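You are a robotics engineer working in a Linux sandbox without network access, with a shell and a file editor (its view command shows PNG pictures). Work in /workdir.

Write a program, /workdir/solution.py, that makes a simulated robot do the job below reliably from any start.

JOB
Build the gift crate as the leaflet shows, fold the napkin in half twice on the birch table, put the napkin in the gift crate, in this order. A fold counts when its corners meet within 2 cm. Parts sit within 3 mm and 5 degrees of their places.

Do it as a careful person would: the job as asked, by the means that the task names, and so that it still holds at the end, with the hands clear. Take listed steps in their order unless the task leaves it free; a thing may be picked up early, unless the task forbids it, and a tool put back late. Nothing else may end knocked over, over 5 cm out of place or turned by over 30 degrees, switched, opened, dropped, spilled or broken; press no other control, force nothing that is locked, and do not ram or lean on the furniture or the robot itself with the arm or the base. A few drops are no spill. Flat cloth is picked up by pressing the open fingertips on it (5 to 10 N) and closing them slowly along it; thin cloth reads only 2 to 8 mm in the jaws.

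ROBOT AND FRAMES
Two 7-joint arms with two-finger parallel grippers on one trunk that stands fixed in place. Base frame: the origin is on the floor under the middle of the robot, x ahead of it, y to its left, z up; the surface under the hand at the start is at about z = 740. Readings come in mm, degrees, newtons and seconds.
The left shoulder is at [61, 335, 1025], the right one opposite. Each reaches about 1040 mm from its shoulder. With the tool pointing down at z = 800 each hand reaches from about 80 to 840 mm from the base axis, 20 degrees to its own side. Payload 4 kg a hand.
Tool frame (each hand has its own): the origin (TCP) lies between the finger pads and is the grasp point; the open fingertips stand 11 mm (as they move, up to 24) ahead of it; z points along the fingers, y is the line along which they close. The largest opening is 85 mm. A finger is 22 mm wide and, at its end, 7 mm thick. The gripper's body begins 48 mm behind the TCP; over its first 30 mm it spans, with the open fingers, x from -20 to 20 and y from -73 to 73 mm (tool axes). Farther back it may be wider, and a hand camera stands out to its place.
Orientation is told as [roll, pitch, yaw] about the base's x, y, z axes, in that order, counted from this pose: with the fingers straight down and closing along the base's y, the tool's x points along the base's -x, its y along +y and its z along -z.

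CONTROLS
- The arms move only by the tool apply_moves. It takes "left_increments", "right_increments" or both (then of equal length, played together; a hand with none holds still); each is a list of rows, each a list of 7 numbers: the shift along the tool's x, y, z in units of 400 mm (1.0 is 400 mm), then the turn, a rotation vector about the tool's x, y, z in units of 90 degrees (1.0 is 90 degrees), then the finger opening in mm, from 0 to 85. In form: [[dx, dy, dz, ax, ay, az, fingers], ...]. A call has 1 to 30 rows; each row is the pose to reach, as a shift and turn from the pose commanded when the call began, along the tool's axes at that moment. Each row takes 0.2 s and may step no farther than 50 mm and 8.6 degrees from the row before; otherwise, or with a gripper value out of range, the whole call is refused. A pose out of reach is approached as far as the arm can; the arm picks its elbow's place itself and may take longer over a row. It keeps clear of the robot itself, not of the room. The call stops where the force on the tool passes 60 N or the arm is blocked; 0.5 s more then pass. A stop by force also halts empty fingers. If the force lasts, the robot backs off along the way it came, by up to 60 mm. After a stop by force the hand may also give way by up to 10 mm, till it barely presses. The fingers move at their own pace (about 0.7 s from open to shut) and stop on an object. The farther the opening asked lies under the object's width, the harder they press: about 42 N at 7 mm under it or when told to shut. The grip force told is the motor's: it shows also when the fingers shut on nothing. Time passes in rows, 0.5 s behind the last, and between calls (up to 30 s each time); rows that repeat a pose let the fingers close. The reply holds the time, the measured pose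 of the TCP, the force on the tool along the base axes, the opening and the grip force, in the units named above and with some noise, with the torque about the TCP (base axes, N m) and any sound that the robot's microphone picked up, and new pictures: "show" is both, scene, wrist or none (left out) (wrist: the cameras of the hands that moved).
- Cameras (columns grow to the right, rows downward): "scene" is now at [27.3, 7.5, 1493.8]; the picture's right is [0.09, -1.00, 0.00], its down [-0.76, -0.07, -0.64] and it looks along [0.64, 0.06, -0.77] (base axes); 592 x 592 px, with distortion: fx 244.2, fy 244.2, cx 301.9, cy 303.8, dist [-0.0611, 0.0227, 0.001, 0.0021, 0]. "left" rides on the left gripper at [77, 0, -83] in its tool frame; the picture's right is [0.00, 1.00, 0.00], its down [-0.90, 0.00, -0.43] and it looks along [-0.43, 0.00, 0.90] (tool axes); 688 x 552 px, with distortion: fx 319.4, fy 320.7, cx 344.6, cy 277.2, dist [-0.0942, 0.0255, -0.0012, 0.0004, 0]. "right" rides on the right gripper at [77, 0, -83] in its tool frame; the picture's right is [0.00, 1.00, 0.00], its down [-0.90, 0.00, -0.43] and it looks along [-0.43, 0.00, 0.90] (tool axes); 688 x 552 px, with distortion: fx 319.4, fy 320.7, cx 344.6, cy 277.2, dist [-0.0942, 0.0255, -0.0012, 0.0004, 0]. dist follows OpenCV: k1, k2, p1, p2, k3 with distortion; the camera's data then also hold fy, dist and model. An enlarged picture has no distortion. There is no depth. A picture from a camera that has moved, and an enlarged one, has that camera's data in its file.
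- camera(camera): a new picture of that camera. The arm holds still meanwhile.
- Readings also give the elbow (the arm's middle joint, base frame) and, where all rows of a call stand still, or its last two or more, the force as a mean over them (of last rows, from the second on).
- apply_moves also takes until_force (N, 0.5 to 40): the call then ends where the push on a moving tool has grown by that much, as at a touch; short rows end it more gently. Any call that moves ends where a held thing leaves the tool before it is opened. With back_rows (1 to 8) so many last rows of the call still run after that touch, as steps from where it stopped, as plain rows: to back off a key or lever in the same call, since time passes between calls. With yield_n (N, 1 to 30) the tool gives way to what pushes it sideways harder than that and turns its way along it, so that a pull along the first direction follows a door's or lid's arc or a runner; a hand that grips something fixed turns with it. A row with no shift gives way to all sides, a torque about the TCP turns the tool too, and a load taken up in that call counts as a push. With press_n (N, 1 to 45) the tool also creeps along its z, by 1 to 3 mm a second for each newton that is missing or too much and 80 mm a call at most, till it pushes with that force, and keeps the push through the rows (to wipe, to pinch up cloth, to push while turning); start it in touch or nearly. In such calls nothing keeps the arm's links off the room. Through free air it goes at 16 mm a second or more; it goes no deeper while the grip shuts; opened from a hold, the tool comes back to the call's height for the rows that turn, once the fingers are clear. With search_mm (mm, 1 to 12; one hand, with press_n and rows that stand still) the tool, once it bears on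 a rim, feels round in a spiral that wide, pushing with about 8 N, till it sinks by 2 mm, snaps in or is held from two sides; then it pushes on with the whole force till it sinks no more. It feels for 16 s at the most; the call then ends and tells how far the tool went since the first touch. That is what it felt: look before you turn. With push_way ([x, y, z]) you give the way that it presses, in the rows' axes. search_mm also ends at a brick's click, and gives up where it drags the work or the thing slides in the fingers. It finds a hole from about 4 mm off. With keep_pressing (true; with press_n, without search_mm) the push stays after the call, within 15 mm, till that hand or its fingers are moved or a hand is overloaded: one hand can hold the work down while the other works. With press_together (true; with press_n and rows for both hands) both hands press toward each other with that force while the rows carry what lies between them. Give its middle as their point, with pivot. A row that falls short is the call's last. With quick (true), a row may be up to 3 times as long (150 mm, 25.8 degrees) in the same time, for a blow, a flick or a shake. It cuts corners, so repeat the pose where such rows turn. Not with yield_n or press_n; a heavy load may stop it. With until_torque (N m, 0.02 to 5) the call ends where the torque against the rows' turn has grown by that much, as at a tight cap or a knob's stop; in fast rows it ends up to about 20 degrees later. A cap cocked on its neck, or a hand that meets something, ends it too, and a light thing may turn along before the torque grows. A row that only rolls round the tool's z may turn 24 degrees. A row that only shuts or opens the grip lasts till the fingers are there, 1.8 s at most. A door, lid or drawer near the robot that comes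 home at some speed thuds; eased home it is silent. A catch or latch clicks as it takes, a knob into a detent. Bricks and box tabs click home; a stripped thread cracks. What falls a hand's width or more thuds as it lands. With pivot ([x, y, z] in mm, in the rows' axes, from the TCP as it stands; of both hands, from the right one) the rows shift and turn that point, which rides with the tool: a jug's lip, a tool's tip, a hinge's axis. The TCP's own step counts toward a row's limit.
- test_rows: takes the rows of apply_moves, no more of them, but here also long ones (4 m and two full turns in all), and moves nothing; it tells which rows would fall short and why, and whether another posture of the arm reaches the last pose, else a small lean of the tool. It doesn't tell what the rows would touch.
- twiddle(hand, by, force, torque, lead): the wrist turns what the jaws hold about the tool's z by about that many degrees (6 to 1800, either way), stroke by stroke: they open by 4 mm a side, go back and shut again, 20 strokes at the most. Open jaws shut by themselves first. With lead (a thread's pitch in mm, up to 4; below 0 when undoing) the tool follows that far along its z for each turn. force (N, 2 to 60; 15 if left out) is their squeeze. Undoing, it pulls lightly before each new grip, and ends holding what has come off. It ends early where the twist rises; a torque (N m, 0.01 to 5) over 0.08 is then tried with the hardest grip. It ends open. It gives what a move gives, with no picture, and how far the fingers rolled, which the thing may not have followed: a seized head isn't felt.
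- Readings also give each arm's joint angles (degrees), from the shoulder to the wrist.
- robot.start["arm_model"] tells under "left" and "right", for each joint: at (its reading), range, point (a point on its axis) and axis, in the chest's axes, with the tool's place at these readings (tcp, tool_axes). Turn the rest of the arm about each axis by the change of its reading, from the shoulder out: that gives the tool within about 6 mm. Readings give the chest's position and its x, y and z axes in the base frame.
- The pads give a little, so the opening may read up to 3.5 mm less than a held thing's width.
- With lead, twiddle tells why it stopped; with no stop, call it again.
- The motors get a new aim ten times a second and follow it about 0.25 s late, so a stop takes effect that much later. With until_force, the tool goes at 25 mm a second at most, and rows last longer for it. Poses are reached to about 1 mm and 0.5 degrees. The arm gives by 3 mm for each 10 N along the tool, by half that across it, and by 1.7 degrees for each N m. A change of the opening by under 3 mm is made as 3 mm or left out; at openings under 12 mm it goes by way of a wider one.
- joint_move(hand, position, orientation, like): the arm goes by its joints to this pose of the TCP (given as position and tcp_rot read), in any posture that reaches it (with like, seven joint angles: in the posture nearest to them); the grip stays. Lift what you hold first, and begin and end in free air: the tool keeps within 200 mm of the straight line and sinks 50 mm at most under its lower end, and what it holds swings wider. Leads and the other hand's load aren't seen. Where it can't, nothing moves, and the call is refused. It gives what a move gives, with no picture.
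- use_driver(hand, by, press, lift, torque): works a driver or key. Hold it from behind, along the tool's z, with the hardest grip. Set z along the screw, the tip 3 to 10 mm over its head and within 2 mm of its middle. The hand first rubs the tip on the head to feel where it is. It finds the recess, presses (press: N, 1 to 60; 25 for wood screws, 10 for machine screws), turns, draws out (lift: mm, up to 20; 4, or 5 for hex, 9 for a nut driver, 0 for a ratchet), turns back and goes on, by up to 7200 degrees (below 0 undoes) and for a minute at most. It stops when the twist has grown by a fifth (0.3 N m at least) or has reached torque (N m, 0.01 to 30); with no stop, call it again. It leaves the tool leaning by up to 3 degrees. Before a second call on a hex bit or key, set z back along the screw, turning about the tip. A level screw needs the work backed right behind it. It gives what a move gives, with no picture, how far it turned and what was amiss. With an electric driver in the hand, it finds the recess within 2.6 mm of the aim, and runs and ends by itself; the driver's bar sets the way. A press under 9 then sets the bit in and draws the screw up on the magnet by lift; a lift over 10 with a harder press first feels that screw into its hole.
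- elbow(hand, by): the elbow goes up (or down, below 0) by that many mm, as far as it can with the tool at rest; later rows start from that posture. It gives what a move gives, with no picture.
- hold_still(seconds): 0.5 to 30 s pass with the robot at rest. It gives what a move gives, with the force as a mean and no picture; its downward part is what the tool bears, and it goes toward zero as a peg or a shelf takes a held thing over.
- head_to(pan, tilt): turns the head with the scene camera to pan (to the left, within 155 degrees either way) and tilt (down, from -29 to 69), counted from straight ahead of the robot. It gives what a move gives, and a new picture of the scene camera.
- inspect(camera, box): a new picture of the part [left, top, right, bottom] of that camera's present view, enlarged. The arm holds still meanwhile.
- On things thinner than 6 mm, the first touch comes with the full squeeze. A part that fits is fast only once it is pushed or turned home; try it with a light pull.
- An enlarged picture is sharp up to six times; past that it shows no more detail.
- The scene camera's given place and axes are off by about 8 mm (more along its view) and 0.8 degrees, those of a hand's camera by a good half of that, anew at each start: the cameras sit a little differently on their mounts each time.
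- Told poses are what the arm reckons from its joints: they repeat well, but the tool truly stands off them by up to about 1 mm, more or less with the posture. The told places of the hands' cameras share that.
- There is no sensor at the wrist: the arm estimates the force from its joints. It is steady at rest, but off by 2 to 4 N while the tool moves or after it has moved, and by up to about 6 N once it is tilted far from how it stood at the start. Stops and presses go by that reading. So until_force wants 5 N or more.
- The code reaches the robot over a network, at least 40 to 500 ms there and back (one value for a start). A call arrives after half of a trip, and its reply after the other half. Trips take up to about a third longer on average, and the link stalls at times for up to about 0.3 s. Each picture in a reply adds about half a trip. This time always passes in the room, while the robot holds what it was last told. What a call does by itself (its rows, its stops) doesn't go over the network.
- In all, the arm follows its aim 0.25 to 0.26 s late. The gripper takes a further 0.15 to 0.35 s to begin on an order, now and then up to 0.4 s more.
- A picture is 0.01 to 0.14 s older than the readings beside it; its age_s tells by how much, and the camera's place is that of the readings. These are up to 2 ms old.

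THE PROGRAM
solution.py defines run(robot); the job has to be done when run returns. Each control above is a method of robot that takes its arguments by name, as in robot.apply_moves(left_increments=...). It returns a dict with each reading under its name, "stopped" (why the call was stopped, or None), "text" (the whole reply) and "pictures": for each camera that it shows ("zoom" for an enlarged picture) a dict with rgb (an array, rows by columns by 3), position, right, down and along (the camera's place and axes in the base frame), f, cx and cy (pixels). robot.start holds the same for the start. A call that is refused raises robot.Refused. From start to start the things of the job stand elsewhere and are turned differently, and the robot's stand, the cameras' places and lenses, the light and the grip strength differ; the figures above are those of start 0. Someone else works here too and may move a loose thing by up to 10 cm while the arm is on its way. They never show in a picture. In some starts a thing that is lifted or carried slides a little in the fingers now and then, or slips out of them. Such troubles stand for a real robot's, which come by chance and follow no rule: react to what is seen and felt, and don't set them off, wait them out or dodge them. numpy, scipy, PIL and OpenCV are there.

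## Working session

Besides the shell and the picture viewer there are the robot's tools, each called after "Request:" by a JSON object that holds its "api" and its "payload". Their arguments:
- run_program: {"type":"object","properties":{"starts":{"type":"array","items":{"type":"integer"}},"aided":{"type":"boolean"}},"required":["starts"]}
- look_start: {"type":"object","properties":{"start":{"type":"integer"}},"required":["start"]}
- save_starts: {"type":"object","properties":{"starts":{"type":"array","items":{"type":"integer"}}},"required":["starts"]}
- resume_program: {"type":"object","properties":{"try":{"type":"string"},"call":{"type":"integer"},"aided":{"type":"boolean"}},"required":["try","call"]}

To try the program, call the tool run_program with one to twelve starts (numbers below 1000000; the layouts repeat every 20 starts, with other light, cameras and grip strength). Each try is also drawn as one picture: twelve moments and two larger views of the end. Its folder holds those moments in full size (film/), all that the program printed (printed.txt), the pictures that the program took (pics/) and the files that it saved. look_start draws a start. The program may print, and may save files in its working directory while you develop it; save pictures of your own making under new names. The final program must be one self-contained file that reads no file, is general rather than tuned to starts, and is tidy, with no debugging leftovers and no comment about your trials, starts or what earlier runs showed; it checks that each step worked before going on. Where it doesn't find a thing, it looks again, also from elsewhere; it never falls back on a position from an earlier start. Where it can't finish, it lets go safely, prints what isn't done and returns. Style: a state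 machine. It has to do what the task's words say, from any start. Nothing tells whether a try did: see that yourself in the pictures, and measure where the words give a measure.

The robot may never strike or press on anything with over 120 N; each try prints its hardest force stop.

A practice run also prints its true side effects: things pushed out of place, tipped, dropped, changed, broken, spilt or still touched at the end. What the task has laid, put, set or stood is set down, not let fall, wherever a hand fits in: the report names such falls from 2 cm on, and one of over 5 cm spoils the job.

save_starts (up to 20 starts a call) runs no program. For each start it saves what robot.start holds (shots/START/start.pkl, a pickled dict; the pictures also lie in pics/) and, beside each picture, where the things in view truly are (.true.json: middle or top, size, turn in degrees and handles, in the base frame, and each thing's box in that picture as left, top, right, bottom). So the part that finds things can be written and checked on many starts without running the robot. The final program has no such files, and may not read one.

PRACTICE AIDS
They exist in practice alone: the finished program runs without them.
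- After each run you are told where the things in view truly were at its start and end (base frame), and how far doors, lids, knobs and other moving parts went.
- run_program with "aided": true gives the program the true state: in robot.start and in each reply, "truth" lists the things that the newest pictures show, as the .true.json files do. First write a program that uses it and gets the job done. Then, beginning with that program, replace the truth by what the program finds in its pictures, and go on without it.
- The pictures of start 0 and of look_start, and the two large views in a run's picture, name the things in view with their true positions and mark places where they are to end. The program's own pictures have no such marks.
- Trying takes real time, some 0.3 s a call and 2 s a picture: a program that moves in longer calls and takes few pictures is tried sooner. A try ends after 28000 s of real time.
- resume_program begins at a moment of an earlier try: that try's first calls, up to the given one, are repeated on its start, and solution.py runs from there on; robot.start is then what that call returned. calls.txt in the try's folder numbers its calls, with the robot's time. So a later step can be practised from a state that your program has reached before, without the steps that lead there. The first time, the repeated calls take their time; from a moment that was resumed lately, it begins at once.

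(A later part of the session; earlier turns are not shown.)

View /workdir/v/a.png

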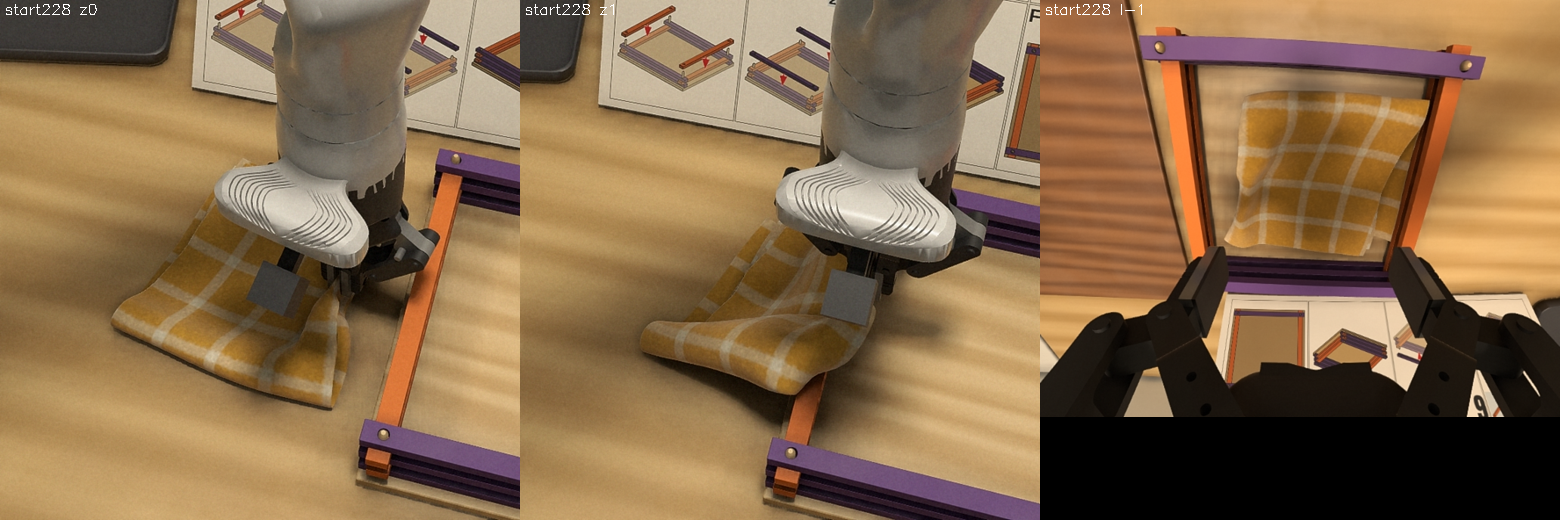

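```bash
cd /workdir; ls; wc -l src/*.py; cat src/a_core.py
```

```text
dev
keep
pics
runs
shots
solution.py
src
start0
v
  363 src/a_core.py
  218 src/b_slats.py
  221 src/c_crate.py
  150 src/d_cloth.py
  332 src/f_build.py
  435 src/g_fold.py
  117 src/z_run.py
 1836 total
"""Builds the gift crate, folds the napkin twice on the table and lays it in the crate.

Lengths are in mm and angles in degrees, in the base frame unless said otherwise.
"""
import collections
import itertools

import cv2
import numpy as np
from scipy import ndimage, optimize, stats
from scipy.spatial.transform import Rotation

UP = np.array([0.0, 0.0, 1.0])
TOOL_DOWN = np.diag([-1.0, 1.0, -1.0])
BIRCH_TINTS = np.array([0.13, -0.26])


class Trouble(Exception):
    """The job cannot be carried on."""


class Interrupted(Exception):
    """A move through free air was stopped: the hand met something or lost what it held."""


# ---------------------------------------------------------------- geometry

def unit(v):
    v = np.asarray(v, float)
    return v / np.linalg.norm(v, axis=-1, keepdims=True)


def dist(a, b):
    return float(np.linalg.norm(np.asarray(a, float) - np.asarray(b, float)))


def heading(yaw):
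    return np.array([np.cos(np.radians(yaw)), np.sin(np.radians(yaw)), 0.0])


def yaw_of(v):
    return float(np.degrees(np.arctan2(v[1], v[0])))


def nearest_turn(angle, to, period=360.0):
    """The angle, give or take whole periods, that lies nearest to another."""
    return to + (angle - to + period / 2) % period - period / 2


def at_height(p, z):
    return np.array([p[0], p[1], z], float)


def turn(axis, angle):
    return Rotation.from_rotvec(unit(axis) * angle, degrees=True).as_matrix()


def tool_axes(yaw, lean=0.0):
    """Fingers down and turned by yaw; a lean above 0 tips the hand toward its camera's side."""
    return turn(UP, yaw) @ turn([0, 1, 0], -lean) @ TOOL_DOWN


def fingertip_reach(opening):
    """How far the fingertips stand ahead of the TCP."""
    return float(np.interp(opening, [0, 14, 26, 40, 60, 85], [24.0, 24.4, 23.9, 22.4, 18.8, 11.0]))


# ---------------------------------------------------------------- pictures

class View:
    """A picture with its camera, set right by the mount's error (shift, rotation vector) and the colour cast."""

    def __init__(self, picture, mount=np.zeros(6), cast=np.zeros(2)):
        self.picture, self.cast = picture, cast
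        self.rgb = np.asarray(picture["rgb"])
        self.height, self.width = self.rgb.shape[:2]
        self.set_mount(mount)
        self.focal = np.array([picture["f"], picture.get("fy", picture["f"])], float)
        self.centre = np.array([picture["cx"], picture["cy"]], float) - 0.5
        self.distortion = np.array(picture.get("dist", np.zeros(5)), float)
        self.smooth = cv2.GaussianBlur(self.rgb.astype(np.float32), (0, 0), 0.8)

    def set_mount(self, mount):
        told = np.column_stack([self.picture[k] for k in ("right", "down", "along")])
        self.position = np.asarray(self.picture["position"], float) + told @ mount[:3]
        self.axes = told @ Rotation.from_rotvec(mount[3:], degrees=True).as_matrix()

    def _distort(self, x, y):
        k1, k2, p1, p2, k3 = self.distortion
        r2 = x * x + y * y
        gain = 1 + r2 * (k1 + r2 * (k2 + r2 * k3))
        return (x * gain + 2 * p1 * x * y + p2 * (r2 + 2 * x * x),
                y * gain + p1 * (r2 + 2 * y * y) + 2 * p2 * x * y)

    def project(self, points):
        local = (np.asarray(points, float) - self.position) @ self.axes
        depth = np.maximum(local[..., 2], 1.0)
        x, y = self._distort(np.clip(local[..., 0] / depth, -9, 9), np.clip(local[..., 1] / depth, -9, 9))
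        return np.stack([x, y], -1) * self.focal + self.centre

    def ray(self, pixels):
        seen = (np.asarray(pixels, float) - self.centre) / self.focal
        ideal = seen.copy()
        for _ in range(12):
            ideal += seen - np.stack(self._distort(ideal[..., 0], ideal[..., 1]), -1)
        return unit(np.concatenate([ideal, np.ones_like(ideal[..., :1])], -1) @ self.axes.T)

    def on_level(self, pixels, z):
        rays = self.ray(pixels)
        return self.position + rays * ((z - self.position[2]) / rays[..., 2:])

    def shows(self, points, margin=2):
        px = self.project(points)
        return ((px[..., 0] >= margin) & (px[..., 0] < self.width - margin)
                & (px[..., 1] >= margin) & (px[..., 1] < self.height - margin))

    def mm_per_pixel(self, point):
        return dist(point, self.position) / self.focal[0]

    def colours(self, points):
        return sample(self.smooth, self.project(points))

    def tints(self, points):
        """Red and blue against green, as log ratios: shade hardly changes them."""
        colours = self.colours(points)
        red, green, blue = np.moveaxis(np.log(colours + 8.0), -1, 0)
        cut_off = 0.12 * ramp(colours[..., 0], 235, 252) * ramp(red - green, 0.1, 0.25)
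        return red - green + cut_off - self.cast[0], blue - green - self.cast[1]

    def outline_fit(self, points, tangents, shifts, faint):
        """How well (up to 1) a model outline lies on the picture's edges, for each shift in pixels.

        faint is the relative step in colour per pixel that counts as half an edge.
        """
        pixels = self.project(points)
        along = unit(self.project(points + 0.1 * tangents) - pixels)
        at = pixels + shifts[..., None, :]
        level = np.linalg.norm(sample(self.smooth, at), axis=-1) + 20
        edge, clutter = (np.linalg.norm(sample(self.smooth, at + d / 2) - sample(self.smooth, at - d / 2), axis=-1)
                         for d in (along[:, ::-1] * [1, -1], along))
        return ((edge - clutter) / (edge + clutter + faint * level)).mean(-1)


def square_of_shifts(span, step):
    steps = np.arange(-span, span + step / 2, step)
    return np.stack(np.meshgrid(steps, steps, indexing="ij"), -1)


def sample(image, pixels):
    shape = pixels.shape[:-1]
    flat = pixels.astype(np.float32).reshape(-1, 2)
    flat = np.pad(flat, ((0, -len(flat) % 1024), (0, 0))).reshape(-1, 1024, 2)
    found = cv2.remap(image, flat, None, cv2.INTER_LINEAR, borderMode=cv2.BORDER_REPLICATE)
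    return found.reshape(-1, *image.shape[2:])[:int(np.prod(shape))].reshape(*shape, *image.shape[2:])


def ramp(values, zero, one):
    return np.clip((values - zero) / (one - zero), 0, 1)


class Grid:
    """A level raster in space: rows run along x, columns along y."""

    def __init__(self, low, high, z, step):
        self.low, self.z, self.step = np.array(low[:2], float), z, step
        x, y = np.meshgrid(np.arange(low[0], high[0], step), np.arange(low[1], high[1], step), indexing="ij")
        self.points = np.stack([x, y, np.full_like(x, z, dtype=float)], -1)
        self.shape = x.shape

    def point(self, cells):
        xy = self.low + np.asarray(cells, float) * self.step
        return np.concatenate([xy, np.full_like(xy[..., :1], self.z)], -1)

    def cell(self, points):
        return (np.asarray(points, float)[..., :2] - self.low) / self.step

    def read(self, image, points):
        return ndimage.map_coordinates(image, np.moveaxis(self.cell(points), -1, 0), order=1)


def colour_cast(view, bare):
    """The tints that a camera gives to white, judged by the table round a bare spot."""
    return view.cast + np.median(view.tints(Grid(bare - 75, bare + 75, bare[2], 5).points), (1, 2)) - BIRCH_TINTS


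def peak(scores):
    """Place of the highest score in a 2D array, between its cells."""
    best = np.array(np.unravel_index(np.argmax(scores), scores.shape))
    place = best.astype(float)
    for axis, step in enumerate(np.eye(2, dtype=int)):
        if 0 < best[axis] < scores.shape[axis] - 1:
            a, b, c = (scores[tuple(best + k * step)] for k in (-1, 0, 1))
            place[axis] += 0.5 * (a - c) / min(a - 2 * b + c, -1e-9)
    return place


# ---------------------------------------------------------------- arms

class Hand:
    """One arm with its gripper and camera. A pose is a pair: the TCP's position and the tool's axes."""

    def __init__(self, robot, side):
        self.robot, self.side = robot, side
        self.sign = 1 if side == "left" else -1
        self.shoulder = np.array(robot.start["arm_model"][side]["point"][1]) + robot.start["chest position"]
        self.mount, self.cast = np.zeros(6), np.zeros(2)
        self.note(robot.start)
        self.opening = min(self.width, 85.0)

    def note(self, reply):
        self.position = np.array(reply[self.side + "_position"], float)
        self.axes = Rotation.from_euler("xyz", reply[self.side + "_tcp_rot"], degrees=True).as_matrix() @ TOOL_DOWN
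        self.width = reply[self.side + "_grip_width"]
        self.joints = reply[self.side + "_joint angles"]
        self.stopped = reply["stopped"]
        self.reply = reply

    @property
    def pose(self):
        return self.position, self.axes

    @property
    def tip(self):
        return self.position + self.axes[:, 2] * fingertip_reach(self.opening)

    def wrist_yaw(self, axes):
        """Yaw, counted within the range that this arm's wrist turns through."""
        return nearest_turn(yaw_of(axes[:, 1]) - 90, 140 * self.sign)

    def reaches(self, position, axes):
        wrist = position - 309.5 * axes[:, 2]
        bend = self.sign * (self.wrist_yaw(axes) - yaw_of(wrist - self.shoulder))
        return 256 < dist(wrist, self.shoulder) < 720 and 5 < bend < 325

    def within_reach(self, point, axes, ahead=24.0):
        """The pose with this point so far ahead of the TCP, leaning and turned as far as the arm needs it."""
        bend = self.sign * (self.wrist_yaw(axes) - yaw_of(point - self.shoulder))
        axes = turn(UP, self.sign * (np.clip(bend, 8, 322) - bend)) @ axes
        hinge = np.cross(UP, self.shoulder - point)
        for lean in sorted(np.arange(-55, 56), key=abs):
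            leaning = turn(hinge, lean) @ axes
            if 265 < dist(point - (309.5 + ahead) * leaning[:, 2], self.shoulder) < 712:
                return point - ahead * leaning[:, 2], leaning
        raise Trouble("the napkin is out of reach")

    def over_shoulder_zone(self, position, axes):
        """The pose, raised if the arm cannot fold so far."""
        wrist = position - 309.5 * axes[:, 2] - self.shoulder
        if np.linalg.norm(wrist) < 255:
            position = position + UP * (np.sqrt(255 ** 2 - wrist[0] ** 2 - wrist[1] ** 2) - wrist[2])
        return position, axes

    def way(self, start, end):
        """The straight way between two poses, as a function of its share, and the angle turned on it."""
        spin = self.wrist_yaw(end[1]) - self.wrist_yaw(start[1])
        rest = Rotation.from_matrix(start[1].T @ turn(UP, -spin) @ end[1]).as_rotvec(degrees=True)

        def pose_at(share):
            return (start[0] + (end[0] - start[0]) * share,
                    turn(UP, spin * share) @ start[1] @ Rotation.from_rotvec(rest * share, degrees=True).as_matrix())

        return pose_at, abs(spin) + np.linalg.norm(rest)

    def path(self, stops, step=40.0, swing=8.0):
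        """Poses along straight ways from here through the stops; the wrist turns as its range allows."""
        poses = [self.pose]
        for stop in stops:
            pose_at, angle = self.way(poses[-1], stop)
            count = int(np.ceil(max(dist(stop[0], poses[-1][0]) / step, angle / swing) - 1e-3))
            poses += [pose_at(share) for share in np.linspace(0, 1, count + 1)[1:]]
        return poses[1:] or poses

    def row(self, pose):
        shift = self.axes.T @ (pose[0] - self.position) / 400
        spin = Rotation.from_matrix(self.axes.T @ pose[1]).as_rotvec(degrees=True) / 90
        return [float(v) for v in (*shift, *spin, self.opening)]

    def command(self, poses, **options):
        self.note(self.robot.apply_moves(**{self.side + "_increments": [self.row(pose) for pose in poses]}, **options))

    def go(self, *stops, opening=None, step=40.0):
        """Through free air by way of the stops."""
        if opening is not None:
            self.opening = opening
        poses = [self.over_shoulder_zone(*pose) for pose in self.path(stops, step)]
        while poses:
            chunk, poses = poses[:14], poses[14:]
            self.command(self.path(chunk, 49.0, 8.5)[:30])
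            if self.stopped:
                raise Interrupted(self.stopped)
            if dist(self.position, chunk[-1][0]) > 12 or dist(self.axes, chunk[-1][1]) > 0.15:
                raise Interrupted("the arm fell short")

    def feel(self, position, axes, force=6.0, step=2.5):
        """Slowly toward a pose, until the hand meets something. Tells whether it did."""
        self.command(self.path([(position, axes)], max(step, dist(position, self.position) / 30)), until_force=force)
        return bool(self.stopped)

    def settle(self, position, axes):
        """Small corrections until the pose is met closely."""
        for _ in range(4):
            off = np.degrees(Rotation.from_matrix(self.axes.T @ axes).magnitude())
            if dist(self.position[:2], position[:2]) + 1.8 * off < 0.7 and abs(self.position[2] - position[2]) < 1.5:
                break
            self.go((position, axes))

    def rise(self, z, step=40.0):
        if self.position[2] < z - 3:
            self.go((at_height(self.position, z), self.axes), step=step)

    def grip(self, opening):
        self.opening = opening
        self.command([self.pose] * 3)

    def take_posture(self, position, yaw):
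        """Goes to a pose with the elbow up and out, and the wrist's range centred as planned."""
        bearing = yaw_of(position - self.shoulder) * self.sign
        like = [-bearing - 20, 25, -30, 95, 15, 62, float(np.clip(165 + bearing - self.sign * yaw, -170, 170))]
        self.note(self.robot.joint_move(hand=self.side, position=[float(v) for v in position],
                                        orientation=[0.0, 0.0, float(nearest_turn(yaw, 0))], like=like))

    def look(self):
        return View(_seen(self.robot.camera(camera=self.side))["pictures"][self.side], self.mount, self.cast)

    def look_closer(self, view, points, margin):
        """An enlarged picture round the points, with a margin in pixels."""
        pixels, size = view.project(points), np.array([view.width, view.height], float)
        low, high = pixels.min(0) - margin, pixels.max(0) + margin
        half = size / 2 * np.clip(((high - low) / size).max(), 1 / 6, 1)
        middle = np.clip((low + high) / 2, half, size - half)
        box = [int(round(v)) for v in (*(middle - half), *(middle + half))]
        return View(self.robot.inspect(camera=self.side, box=box)["pictures"]["zoom"], self.mount, self.cast)


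def command_all(poses, **options):
    """Plays the poses of one or both hands, given by hand, in one call."""
    robot = next(iter(poses)).robot
    reply = robot.apply_moves(**{hand.side + "_increments": [hand.row(pose) for pose in own]
                                 for hand, own in poses.items()}, **options)
    for hand in poses:
        hand.note(reply)
    return reply["stopped"]


def go_together(hands, stops, step):
    """Moves the hands in step; each stop holds a pose for each of them."""
    stops = list(stops)
    while stops:
        poses, last = {hand: [] for hand in hands}, [hand.pose for hand in hands]
        while stops:
            ways = [hand.way(start, end) for hand, start, end in zip(hands, last, stops[0])]
            count = int(np.ceil(max(max(dist(start[0], end[0]) / step, angle / 7, 0.1)
                                    for start, end, (_, angle) in zip(last, stops[0], ways))))
            shares = np.linspace(0, 1, count + 1)[1:31 - len(poses[hands[0]])]
            for hand, (pose_at, _) in zip(hands, ways):
                poses[hand] += [pose_at(share) for share in shares]
            if len(shares) < count:
                break
            last = stops.pop(0)
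        if command_all(poses):
            raise Interrupted(hands[0].stopped)
        if any(dist(hand.position, poses[hand][-1][0]) > 12 for hand in hands):
            raise Interrupted("an arm fell short")
```

```bash
cd /workdir; cat src/g_fold.py
```

```text
# ---------------------------------------------------------------- folding the napkin

LEAST_PINCH = 1.2       # the jaws read at least this much with cloth between them
SPREAD_SIDE = 284.0     # the square to whose corners the fingertips draw the napkin

PINCH_OPENING, PINCH_PRESS = 33.0, 7.0
GRIP_BACK, HALF_INSET, SHORT, NEARER, Q_BACK, QUARTER_INSET, END = 86, 30, 32, 7, 65, 43, 42
SKEW = (1, 4.5)
PATS = [(1, 8)]
FOUR_LAYERS = (2.65, 6.0)
HALF_PRESS, QUARTER_PRESS = (2, 7), (3, 7)


def gap_between(first, second):
    """The least room between two hands at these poses."""
    a, b = (position + HAND_BALLS[:, :3] @ axes.T for position, axes in (first, second))
    return float((np.linalg.norm(a[:, None] - b, axis=-1) - HAND_BALLS[:, 3] - HAND_BALLS[:, 3:]).min())


class Carry:
    """Both hands with cloth between their fingertips.

    A stop is their middle, then the yaw of the line from the right one to the left, and their span.
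    """

    def __init__(self, left, right):
        self.hands = (left, right)
        self.stop = np.hstack([(left.tip + right.tip) / 2, yaw_of(left.tip - right.tip), dist(left.tip[:2], right.tip[:2])])
        self.own_axes = [turn(UP, -self.yaw) @ hand.axes for hand in self.hands]

    @property
    def middle(self):
        return self.stop[:3]

    @property
    def yaw(self):
        return self.stop[3]

    @property
    def span(self):
        return self.stop[4]

    def poses(self, stop):
        yaw, span = stop[3:]
        return [hand.within_reach(stop[:3] + heading(yaw) * hand.sign * span / 2, turn(UP, yaw) @ axes)
                for hand, axes in zip(self.hands, self.own_axes)]

    def go(self, *stops, step=12.0):
        """Through the stops; what a stop leaves out stays as it was."""
        poses = []
        for middle, *rest in stops:
            stop = np.array([*middle, *rest, *self.stop[3 + len(rest):]])
            count = int(max(dist(stop[:3], self.middle) / 45, abs(stop[3] - self.yaw) / 10)) + 1
            poses += [self.poses(between) for between in np.linspace(self.stop, stop, count + 1)[1:]]
            self.stop = stop
        go_together(self.hands, poses, step)
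        dbg('carried', self.stop.round(), [h.width for h in self.hands], tc(self.hands[0].robot) if self.stop[2] > 800 else '')
        if min(hand.width for hand in self.hands) < LEAST_PINCH / 2:
            raise Interrupted("the napkin has left the fingers")


class Folder:
    """The states that fold the napkin and lay it in the crate. Each returns the state that follows."""

    def __init__(self, work):
        self.work, self.left, self.right = work, work.left, work.right
        self.hands = (self.left, self.right)
        self.near_edge = self.left_edge = None      # the table's
        self.lane = self.fold_lane = None           # the y at which the napkin is spread, and laid once folded
        self.tray = self.bundle = self.carry = None
        self.half = self.left_end = self.quarter = self.off_middle = None

    # -- seeing

    def over_table(self, x, y, height):
        return np.array([x, y, self.work.table_z + height])

    def from_edge(self, ahead, y, height):
        return self.over_table(self.near_edge + ahead, y, height)

    def travel(self, hand, pose, opening=None):
        self.work.travel(hand, pose, self.work.table_z + CARRY_HEIGHT, opening)

    def park_right(self):
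        self.travel(self.right, (self.over_table(400, self.work.crate.middle[1] - 330, 320), tool_axes(-90)), 60)

    def look_at(self, point, yaw, distance):
        self.travel(self.left, self.left.within_reach(point, tool_axes(yaw), distance), 85)
        return self.left.look()

    def cloth_in(self, view, height=2.0):
        work = self.work
        grid = Grid((self.near_edge - 30, work.crate.middle[1]), (self.near_edge + 600, self.left_edge + 30),
                    work.table_z + height, 1.0)
        return Cloth(view, grid, ~work.crate.covers(grid.points) & (work.stand.gap_to(grid.points) > 0))

    def survey(self, point, distance, height=2.0):
        """The napkin as the left hand sees it from above a place."""
        self.park_right()
        cloth = self.cloth_in(self.look_at(point - [0, 30, 0], 90, distance), height)
        dbg('survey', round(cloth.area), cloth.count, cloth.fields.shape[:2], cloth.middle.round(), round(cloth.yaw), round(cloth.size(cloth.ahead)), round(cloth.size(cloth.aside)), tl())
        return cloth

    # -- handling

    def on_table(self, hand, point, yaw, opening):
        """The pose with both open fingertips on the table; the hand leans if the arm needs it."""
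        for lean in sorted(range(-30, 31, 2), key=abs):
            axes = tool_axes(yaw, lean)
            pose = (at_height(point, self.work.table_z) - axes[:, 2] * fingertip_reach(opening), axes)
            if hand.reaches(*pose):
                return pose
        raise Trouble("the napkin is out of reach")

    def hover(self, poses, opening):
        """Brings the hands over their poses, each from its own side."""
        room = max(0.0, 300 - (poses[0][0][1] - poses[1][0][1])) / 2
        dbg('hands gap', gap_between(*poses))
        for hand, (position, axes) in zip(self.hands, poses):
            beside = at_height(position, self.work.table_z + CARRY_HEIGHT) + [0, hand.sign * room, 0]
            self.travel(hand, hand.within_reach(beside, axes, 0), opening)
        go_together(self.hands, [[raised(pose, 60) for pose in poses]], 25)

    def touch_down(self, poses, height):
        go_together(self.hands, [[raised(pose, height) for pose in poses]], 20)
        for hand, pose in zip(self.hands, poses):
            hand.settle(*raised(pose, height))
            hand.feel(*raised(pose, -8), 5)

    def pinch(self, cloth, points):
        """Presses the open fingertips on the cloth and shuts them along it in stages. Tells whether both hold it."""
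        yaw = yaw_of(points[0] - points[1])
        dbg('pinch at', np.round(points, 1)[:, :2].tolist())
        poses = [self.on_table(hand, point, yaw + own, PINCH_OPENING)
                 for hand, point, own in zip(self.hands, points, (0, -180))]
        self.hover(poses, PINCH_OPENING)
        if not cloth.still_shows_in(self.left.look()):
            self.withdraw()
            return False
        self.touch_down(poses, 14)
        widths = [*np.linspace(PINCH_OPENING, 20, 6), 20, 20, 20, *np.linspace(20, 12, 6)[1:], *[12] * 4, *[0] * 5]
        rows = [[0.0] * 6 + [float(width)] for width in widths]
        reply = self.work.robot.apply_moves(left_increments=rows, right_increments=rows, press_n=PINCH_PRESS)
        for hand in self.hands:
            hand.note(reply)
            hand.opening = 0.0
        dbg('pinch', [h.width for h in self.hands], tc(self.work.robot))
        self.carry = Carry(*self.hands)
        if min(hand.width for hand in self.hands) < LEAST_PINCH:
            self.let_go()
            return False
        return True

    def shove_up(self, cloth, edge, outward, yaw, inset, thickness, press):
        """With one fingertip on the cloth, the other shoves its edge up against it. Tells whether four layers are held.

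        The hand rolls as the fingers near each other, so that the outer one keeps to the table.
        """
        left, opening = self.left, inset + 10.0
        level = self.on_table(left, edge, nearest_turn(yaw_of(outward) + 90, yaw, 180), opening)[1]
        inner = at_height(edge - outward * inset, self.work.table_z + thickness)

        def pose_at(width):
            roll = turn(np.cross(UP, outward), np.degrees(np.arcsin(thickness / (width + 7))))
            return inner + roll @ (outward * width / 2 - level[:, 2] * fingertip_reach(width)), roll @ level

        start = pose_at(opening)
        self.travel(left, raised(start, 60), opening)
        if not cloth.still_shows_in(left.look()):
            return False
        left.go(raised(start, 18), step=15)
        left.settle(*raised(start, 18))
        left.feel(*raised(start, -8), 5)
        widths = [opening, *np.linspace(opening, 12, int((opening - 12) / 3.2) + 1), *[12] * 3, *[0] * 5]
        rows = []
        for reached, left.opening in zip(widths, widths[1:]):
            position, axes = pose_at(max(reached, 12))
            rows.append(left.row((position + left.position - start[0], axes)))
        left.note(self.work.robot.apply_moves(left_increments=rows, press_n=press))
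        dbg('plough', left.width, left.tip.round(1), tc(self.work.robot))
        if FOUR_LAYERS[0] < left.width < FOUR_LAYERS[1]:
            return True
        left.grip(36)
        left.go(raised(left.pose, 40), step=12)
        along = np.cross(UP, outward)
        self.pat([at_height(edge - outward * 9 + along * k, self.work.table_z) for k in (45, 25, -35, -55)],
                 nearest_turn(yaw_of(outward), 135, 180))
        dbg('plough undone', tc(self.work.robot))
        return False

    def pat(self, points, yaw):
        """Presses the open fingertips down at these points; the arm's give makes about 12 N of it."""
        left = self.left
        poses = [left.within_reach(point, tool_axes(yaw), fingertip_reach(PINCH_OPENING)) for point in points]
        self.work.travel(left, raised(poses[0], 32), min(left.position[2], poses[0][0][2] + 90), PINCH_OPENING)
        for pose in poses:
            left.go(raised(pose, 32))
            left.command([raised(pose, height) for height in (20, 10, 4, *[-1.5] * 5, 8, 20, 32)])

    def withdraw(self):
        """Both hands up, then apart."""
        up = [hand.tip + UP * max(0.0, self.work.table_z + 95 - hand.tip[2]) for hand in self.hands]
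        room = np.array([0, max(0.0, 260 - (up[0][1] - up[1][1])) / 2, 0])
        go_together(self.hands, [[hand.within_reach(tip + room * hand.sign * share, hand.axes)
                                  for hand, tip in zip(self.hands, up)] for share in (0, 1)], 20)

    def let_go(self):
        for hand in self.hands:
            hand.opening = 36.0
        command_all({hand: [hand.pose] * 3 for hand in self.hands})
        self.withdraw()

    def draw_apart(self, starts, ends):
        """Presses the shut fingertips on two points of the cloth and slides them to others."""
        axes = [tool_axes(150), tool_axes(-90)]
        starts, ends = ([hand.within_reach(at_height(point, self.work.table_z), own)
                         for hand, point, own in zip(self.hands, points, axes)] for points in (starts, ends))
        if gap_between(*starts) < 0:
            raise Trouble("the corners lie too close together")
        self.hover(starts, 0)
        self.touch_down(starts, 28)
        ways = [hand.way(start, end) for hand, start, end in zip(self.hands, starts, ends)]
        count = int(max(max(dist(start[0], end[0]) / 12, angle / 5)
                        for start, end, (_, angle) in zip(starts, ends, ways))) + 1
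        for shares in np.array_split(np.linspace(0, 1, count + 1)[1:], count // 26 + 1):
            if command_all({hand: [raised(pose_at(share), hand.tip[2] - self.work.table_z) for share in shares]
                            for hand, (pose_at, _) in zip(self.hands, ways)}, press_n=5):
                raise Interrupted(self.left.stopped)
        dbg('dragged', [h.tip.round() for h in self.hands])
        self.withdraw()

    def spread_corners(self):
        """The corners of the square to which the napkin is drawn, clear of the tray: two near, two far."""
        far = np.array([self.from_edge(318, self.lane + hand.sign * SPREAD_SIDE / 2, 0) for hand in self.hands])
        while self.tray.gap_to(np.linspace(*far, 30)).min() < 24:
            far[:, 0] -= 1
        return far - [SPREAD_SIDE, 0, 0], far

    # -- states: out of the tray

    def get_to_know(self):
        """Sets the left camera right by the crate's pegs, and finds the table's edges."""
        work, left = self.work, self.left
        mark(work.robot, 'built')
        self.park_right()
        left.take_posture(self.over_table(430, 300, 320), 90)
        inside = self.over_table(420, work.crate.middle[1] + 370, 0)
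        view = self.look_at(inside, 90, 360)
        view.cast = left.cast = colour_cast(view, inside)
        dbg('cast', left.cast)
        views = [self.look_at(work.crate.middle + UP * PEG_HEIGHT, yaw, distance)
                 for yaw, distance in ((20, 330), (0, 140), (90, 230), (180, 130), (225, 310))]
        mount, stray = calibrate_on_pegs(views, work.crate)
        dbg('mount L', mount, stray)
        if stray > 1.2:
            left.take_posture(self.over_table(430, 400, 320), 90)
            work.locate_crate(self.right, len(LEAFLET))
            return self.get_to_know
        left.mount = mount
        view.set_mount(mount)
        self.near_edge = inside[0] - table_edge(view, inside, heading(180), 245)
        inside = self.from_edge(170, inside[1] + 200, 0)
        self.left_edge = inside[1] + table_edge(view, inside, heading(90), 230)
        crate_end = work.crate.pegs()[:, 1].max() + 20
        self.lane = max(crate_end + 215, min(self.left_edge - 285, 335))
        self.fold_lane = max(crate_end + 205, 230)
        dbg('edges', self.near_edge, self.left_edge, self.lane)
        self.bundle = self.cloth_in(view, 25).middle
        return self.draw_out

    def draw_out(self):
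        """Takes the bundle by a crest of its near edge and draws it out of the tray, toward the robot."""
        left = self.left
        view = self.look_at(at_height(self.bundle, self.work.table_z + TRAY_HEIGHT), 180, 200)
        cloth = self.cloth_in(view, 22)
        self.tray, fit = find_tray(view, at_height(cloth.middle, self.work.table_z + TRAY_HEIGHT), 25)
        ahead, aside = heading(self.tray.yaw), heading(self.tray.yaw + 90)
        dbg('tray', self.tray.middle, self.tray.yaw, fit, 'cloth', (cloth.middle - self.tray.middle) @ turn(UP, self.tray.yaw), cloth.yaw - self.tray.yaw, cloth.area)
        crest = self.tray.middle - ahead * 68 + aside * 14
        axes = tool_axes(self.tray.yaw + 180)
        pose = left.within_reach(at_height(crest, self.work.table_z + 20), axes)
        self.travel(left, raised(pose, 70), 50)
        left.go(pose, step=12)
        left.opening = 0.0
        left.note(self.work.robot.apply_moves(left_increments=[[0.0] * 6 + [float(w)] for w in (42, 34, 26, 18, 0, 0, 0)]))
        dbg('snatch', left.width)
        tips = [self.over_table(*crest[:2], 45), self.over_table(*(crest - ahead * 70)[:2], 35),
                self.from_edge(40, self.lane, 25), self.from_edge(40, self.lane, 5)]
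        left.go(*(left.within_reach(tip, axes) for tip in tips), step=15)
        left.grip(40)
        left.go(left.within_reach(left.tip + UP * 90, axes), step=18)
        return self.spread_near

    def spread_near(self):
        """Draws the two near corners apart; where room is short, they go over the table's edge."""
        cloth = self.survey(self.from_edge(180, self.lane + 30, 0), 330)
        ends = self.spread_corners()[0]
        overhang = max(0.0, self.near_edge + 22 - ends[0, 0])
        self.draw_apart([cloth.farthest(yaw, 15, cloth.farthest(yaw, 15)[0] + overhang) for yaw in (125, 235)],
                        ends + [overhang, 0, 0])
        return self.spread_far

    def spread_far(self):
        """Draws the two far corners apart and away, which also rolls out what is tucked under at the near ones."""
        cloth = self.survey(self.from_edge(180, self.lane + 30, 0), 330)
        self.draw_apart([cloth.farthest(yaw, 15) for yaw in (45, -45)], self.spread_corners()[1])
        return self.pinch_middle

    # -- states: the folds

    def pinch_middle(self):
        """Pinches the open napkin at both ends of its middle line."""
        cloth = self.survey(self.from_edge(170, self.lane, 0), 300)
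        mark(self.work.robot, 'flat')
        rows, columns = cloth.fields.shape[:2]
        hangs_over = cloth.border(cloth.middle, -cloth.ahead)[0] < self.near_edge + 12
        if columns != 8 or not 8 - hangs_over <= rows <= 8 or cloth.count < 46:
            return self.spread_near
        on_stripe = cloth.fields[-5:-3].mean(0)
        on_stripe = on_stripe[np.isfinite(on_stripe[:, 0])]
        if len(on_stripe) < 6:
            return self.spread_near
        to_hem = -cloth.ahead if hangs_over else cloth.to_hem(cloth.ahead)
        hem_beside, points = cloth.to_hem(cloth.aside), []
        for rough, outward, nearer in zip(on_stripe[[-1, 0]], (cloth.aside, -cloth.aside), SKEW):
            middle = cloth.stripe(cloth.border(rough, outward) - outward * FIELD / 2, cloth.ahead)
            middle = middle + to_hem * STRIPE / 2 - cloth.ahead * nearer
            points.append(cloth.border(middle, outward) - outward * (17 - STRIPE * (hem_beside @ outward > 0)))
        return self.lay_half if self.pinch(cloth, points) else self.pinch_middle

    def lay_half(self):
        """Lifts the napkin, so that it hangs in halves, and draws it over the table's edge onto the top."""
        carry = self.carry
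        carry.go((carry.middle + UP * 20, carry.yaw, min(290, carry.span + 15)), (carry.middle + UP * 185,))
        carry.go((self.from_edge(-15, self.fold_lane, 185), 90), step=18)
        carry.go(*((self.from_edge(ahead, self.fold_lane, height),)
                   for ahead, height in ((-15, 60), (25, 25), (120, 14), (262, 6))))
        self.let_go()
        dbg('FOLDED 1')
        return self.pinch_half

    def pinch_half(self):
        """Takes both layers of the half at the middle of its right end."""
        cloth = self.survey(self.from_edge(190, self.fold_lane, 0), 260, 3)
        mark(self.work.robot, 'half')
        if cloth.fields.shape[1] != 8 or cloth.count < 27:
            raise Trouble("the half is untidy")
        ahead, aside = cloth.ahead, cloth.aside
        ends = []
        for outward in (aside, -aside):
            crease = cloth.border(cloth.middle + outward * 120, ahead)
            ends.append(cloth.border(crease - ahead * GRIP_BACK, outward, 8))
            dbg('top length', (crease - cloth.stripe(crease - ahead * 75, ahead)) @ ahead)
        ends[0] = ends[0] + aside * STRIPE * (cloth.to_hem(aside) @ aside > 0)
        recess = (cloth.stripe(ends[1] + aside * 39 - ahead * 12, aside) - ends[1]) @ aside - FIELD - STRIPE / 2
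        dbg('ends', ends, 'recess', round(recess, 1))
        recess = float(np.clip(recess, 0, 7))
        self.half, self.left_end = cloth, ends[0] - aside * recess / 2
        held = self.shove_up(cloth, ends[1], -aside, 180, HALF_INSET + recess, *HALF_PRESS)
        return self.lay_quarter if held else self.pinch_half

    def lay_quarter(self):
        """Carries the right end over to the left one, lets go, and strokes out the strip that was pinched."""
        left, ahead, aside = self.left, self.half.ahead, self.half.aside
        start, axes = left.tip, left.axes
        end = self.left_end - aside * SHORT - ahead * NEARER
        arc = [left.within_reach(at_height(start + (end - start) * share, self.work.table_z + height), axes)
               for share, height in ((0.04, 30), (0.25, 90), (0.5, 130), (0.6, 122), (0.8, 75), (0.93, 35), (1, 20))]
        left.go(*arc, step=12)
        dbg('over', left.width, tc(self.work.robot))
        left.grip(36)
        left.go(*(left.within_reach(left.tip + aside * out + UP * up, left.axes)
                  for out, up in ((20, 3), (35, 20), (35, 50))), step=10)
        dbg('QUARTER', tc(self.work.robot))
        return self.smooth_quarter

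    def smooth_quarter(self):
        """Pats down the edge that the fingers have bent up, and sets the second crease."""
        cloth = self.survey(self.left_end - self.half.aside * 45, 200, 5)
        ahead, aside = cloth.ahead, cloth.aside
        for way, inset in PATS:
            edge = cloth.border(cloth.middle, aside * way, 50) - aside * way * inset
            self.pat([at_height(edge + ahead * along, self.work.table_z) for along in (45, 25, -35, -55)], cloth.yaw + 90)
            dbg('patted', way, tc(self.work.robot))
        return self.pinch_quarter

    # -- states: into the crate

    def pinch_quarter(self):
        """Takes all layers of the quarter at the first crease."""
        cloth = self.survey(self.left_end - self.half.aside * 45, 200, 5)
        mark(self.work.robot, 'quarter')
        ahead, aside = cloth.ahead, cloth.aside
        corner = cloth.border(cloth.middle + ahead * 45, aside)
        edge = cloth.border(corner - aside * Q_BACK, ahead, 10)
        self.quarter, self.off_middle = cloth, (edge - cloth.middle) @ aside
        return self.lay_in_crate if self.shove_up(cloth, edge, ahead, 90, QUARTER_INSET, *QUARTER_PRESS) else self.pinch_quarter

    def lay_in_crate(self):
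        """Draws the hanging quarter over the crate's left wall and sets it down on the floor."""
        work, left, ahead = self.work, self.left, self.quarter.ahead

        def over_crate(aside, height):
            yaw = nearest_turn(work.crate.yaw, 0, 90)
            tip = work.crate.middle + heading(yaw) * self.off_middle + heading(yaw + 90) * aside + UP * height
            return left.within_reach(tip, tool_axes(yaw))

        left.go(*(left.within_reach(left.tip - ahead * back + UP * up, left.axes)
                  for back, up in ((8, 30), (70, 115), (100, 175))), step=13)
        dbg('hang', left.width, tc(work.robot))
        left.go(over_crate(160, 175), step=20)
        seen, fit = find_crate(left.look(), Grid(work.crate.middle - 260, work.crate.middle + 260, work.crate.middle[2], 2.5),
                               len(LEAFLET), work.crate.yaw)
        dbg('refind', seen.middle - work.crate.middle, seen.yaw - work.crate.yaw, fit)
        if fit > 0.5 and dist(seen.middle, work.crate.middle) > 8:
            work.crate = seen
            left.go(over_crate(160, 175), step=20)
        left.go(*(over_crate(*stop) for stop in ((150, 130), (96, 80), (0, 55), (12 - END, 36), (-END, 8))), step=12)
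        dbg('down', left.width, tc(work.robot))
        left.grip(36)
        left.go(raised(left.pose, 80), step=15)
        dbg('IN', tc(work.robot), work.crate.middle, work.crate.yaw)
        return self.check_crate

    def check_crate(self):
        self.look_at(self.work.crate.middle, 0, 200)
        dbg('END', tl())
        return None

    def recover(self):
        dbg(st(self.left)); dbg(st(self.right))
        for h in self.hands: dbg('int',[l for l in h.reply['text'].split('\n') if 'row' in l]); h.look()
        raise Trouble("stopped")
```

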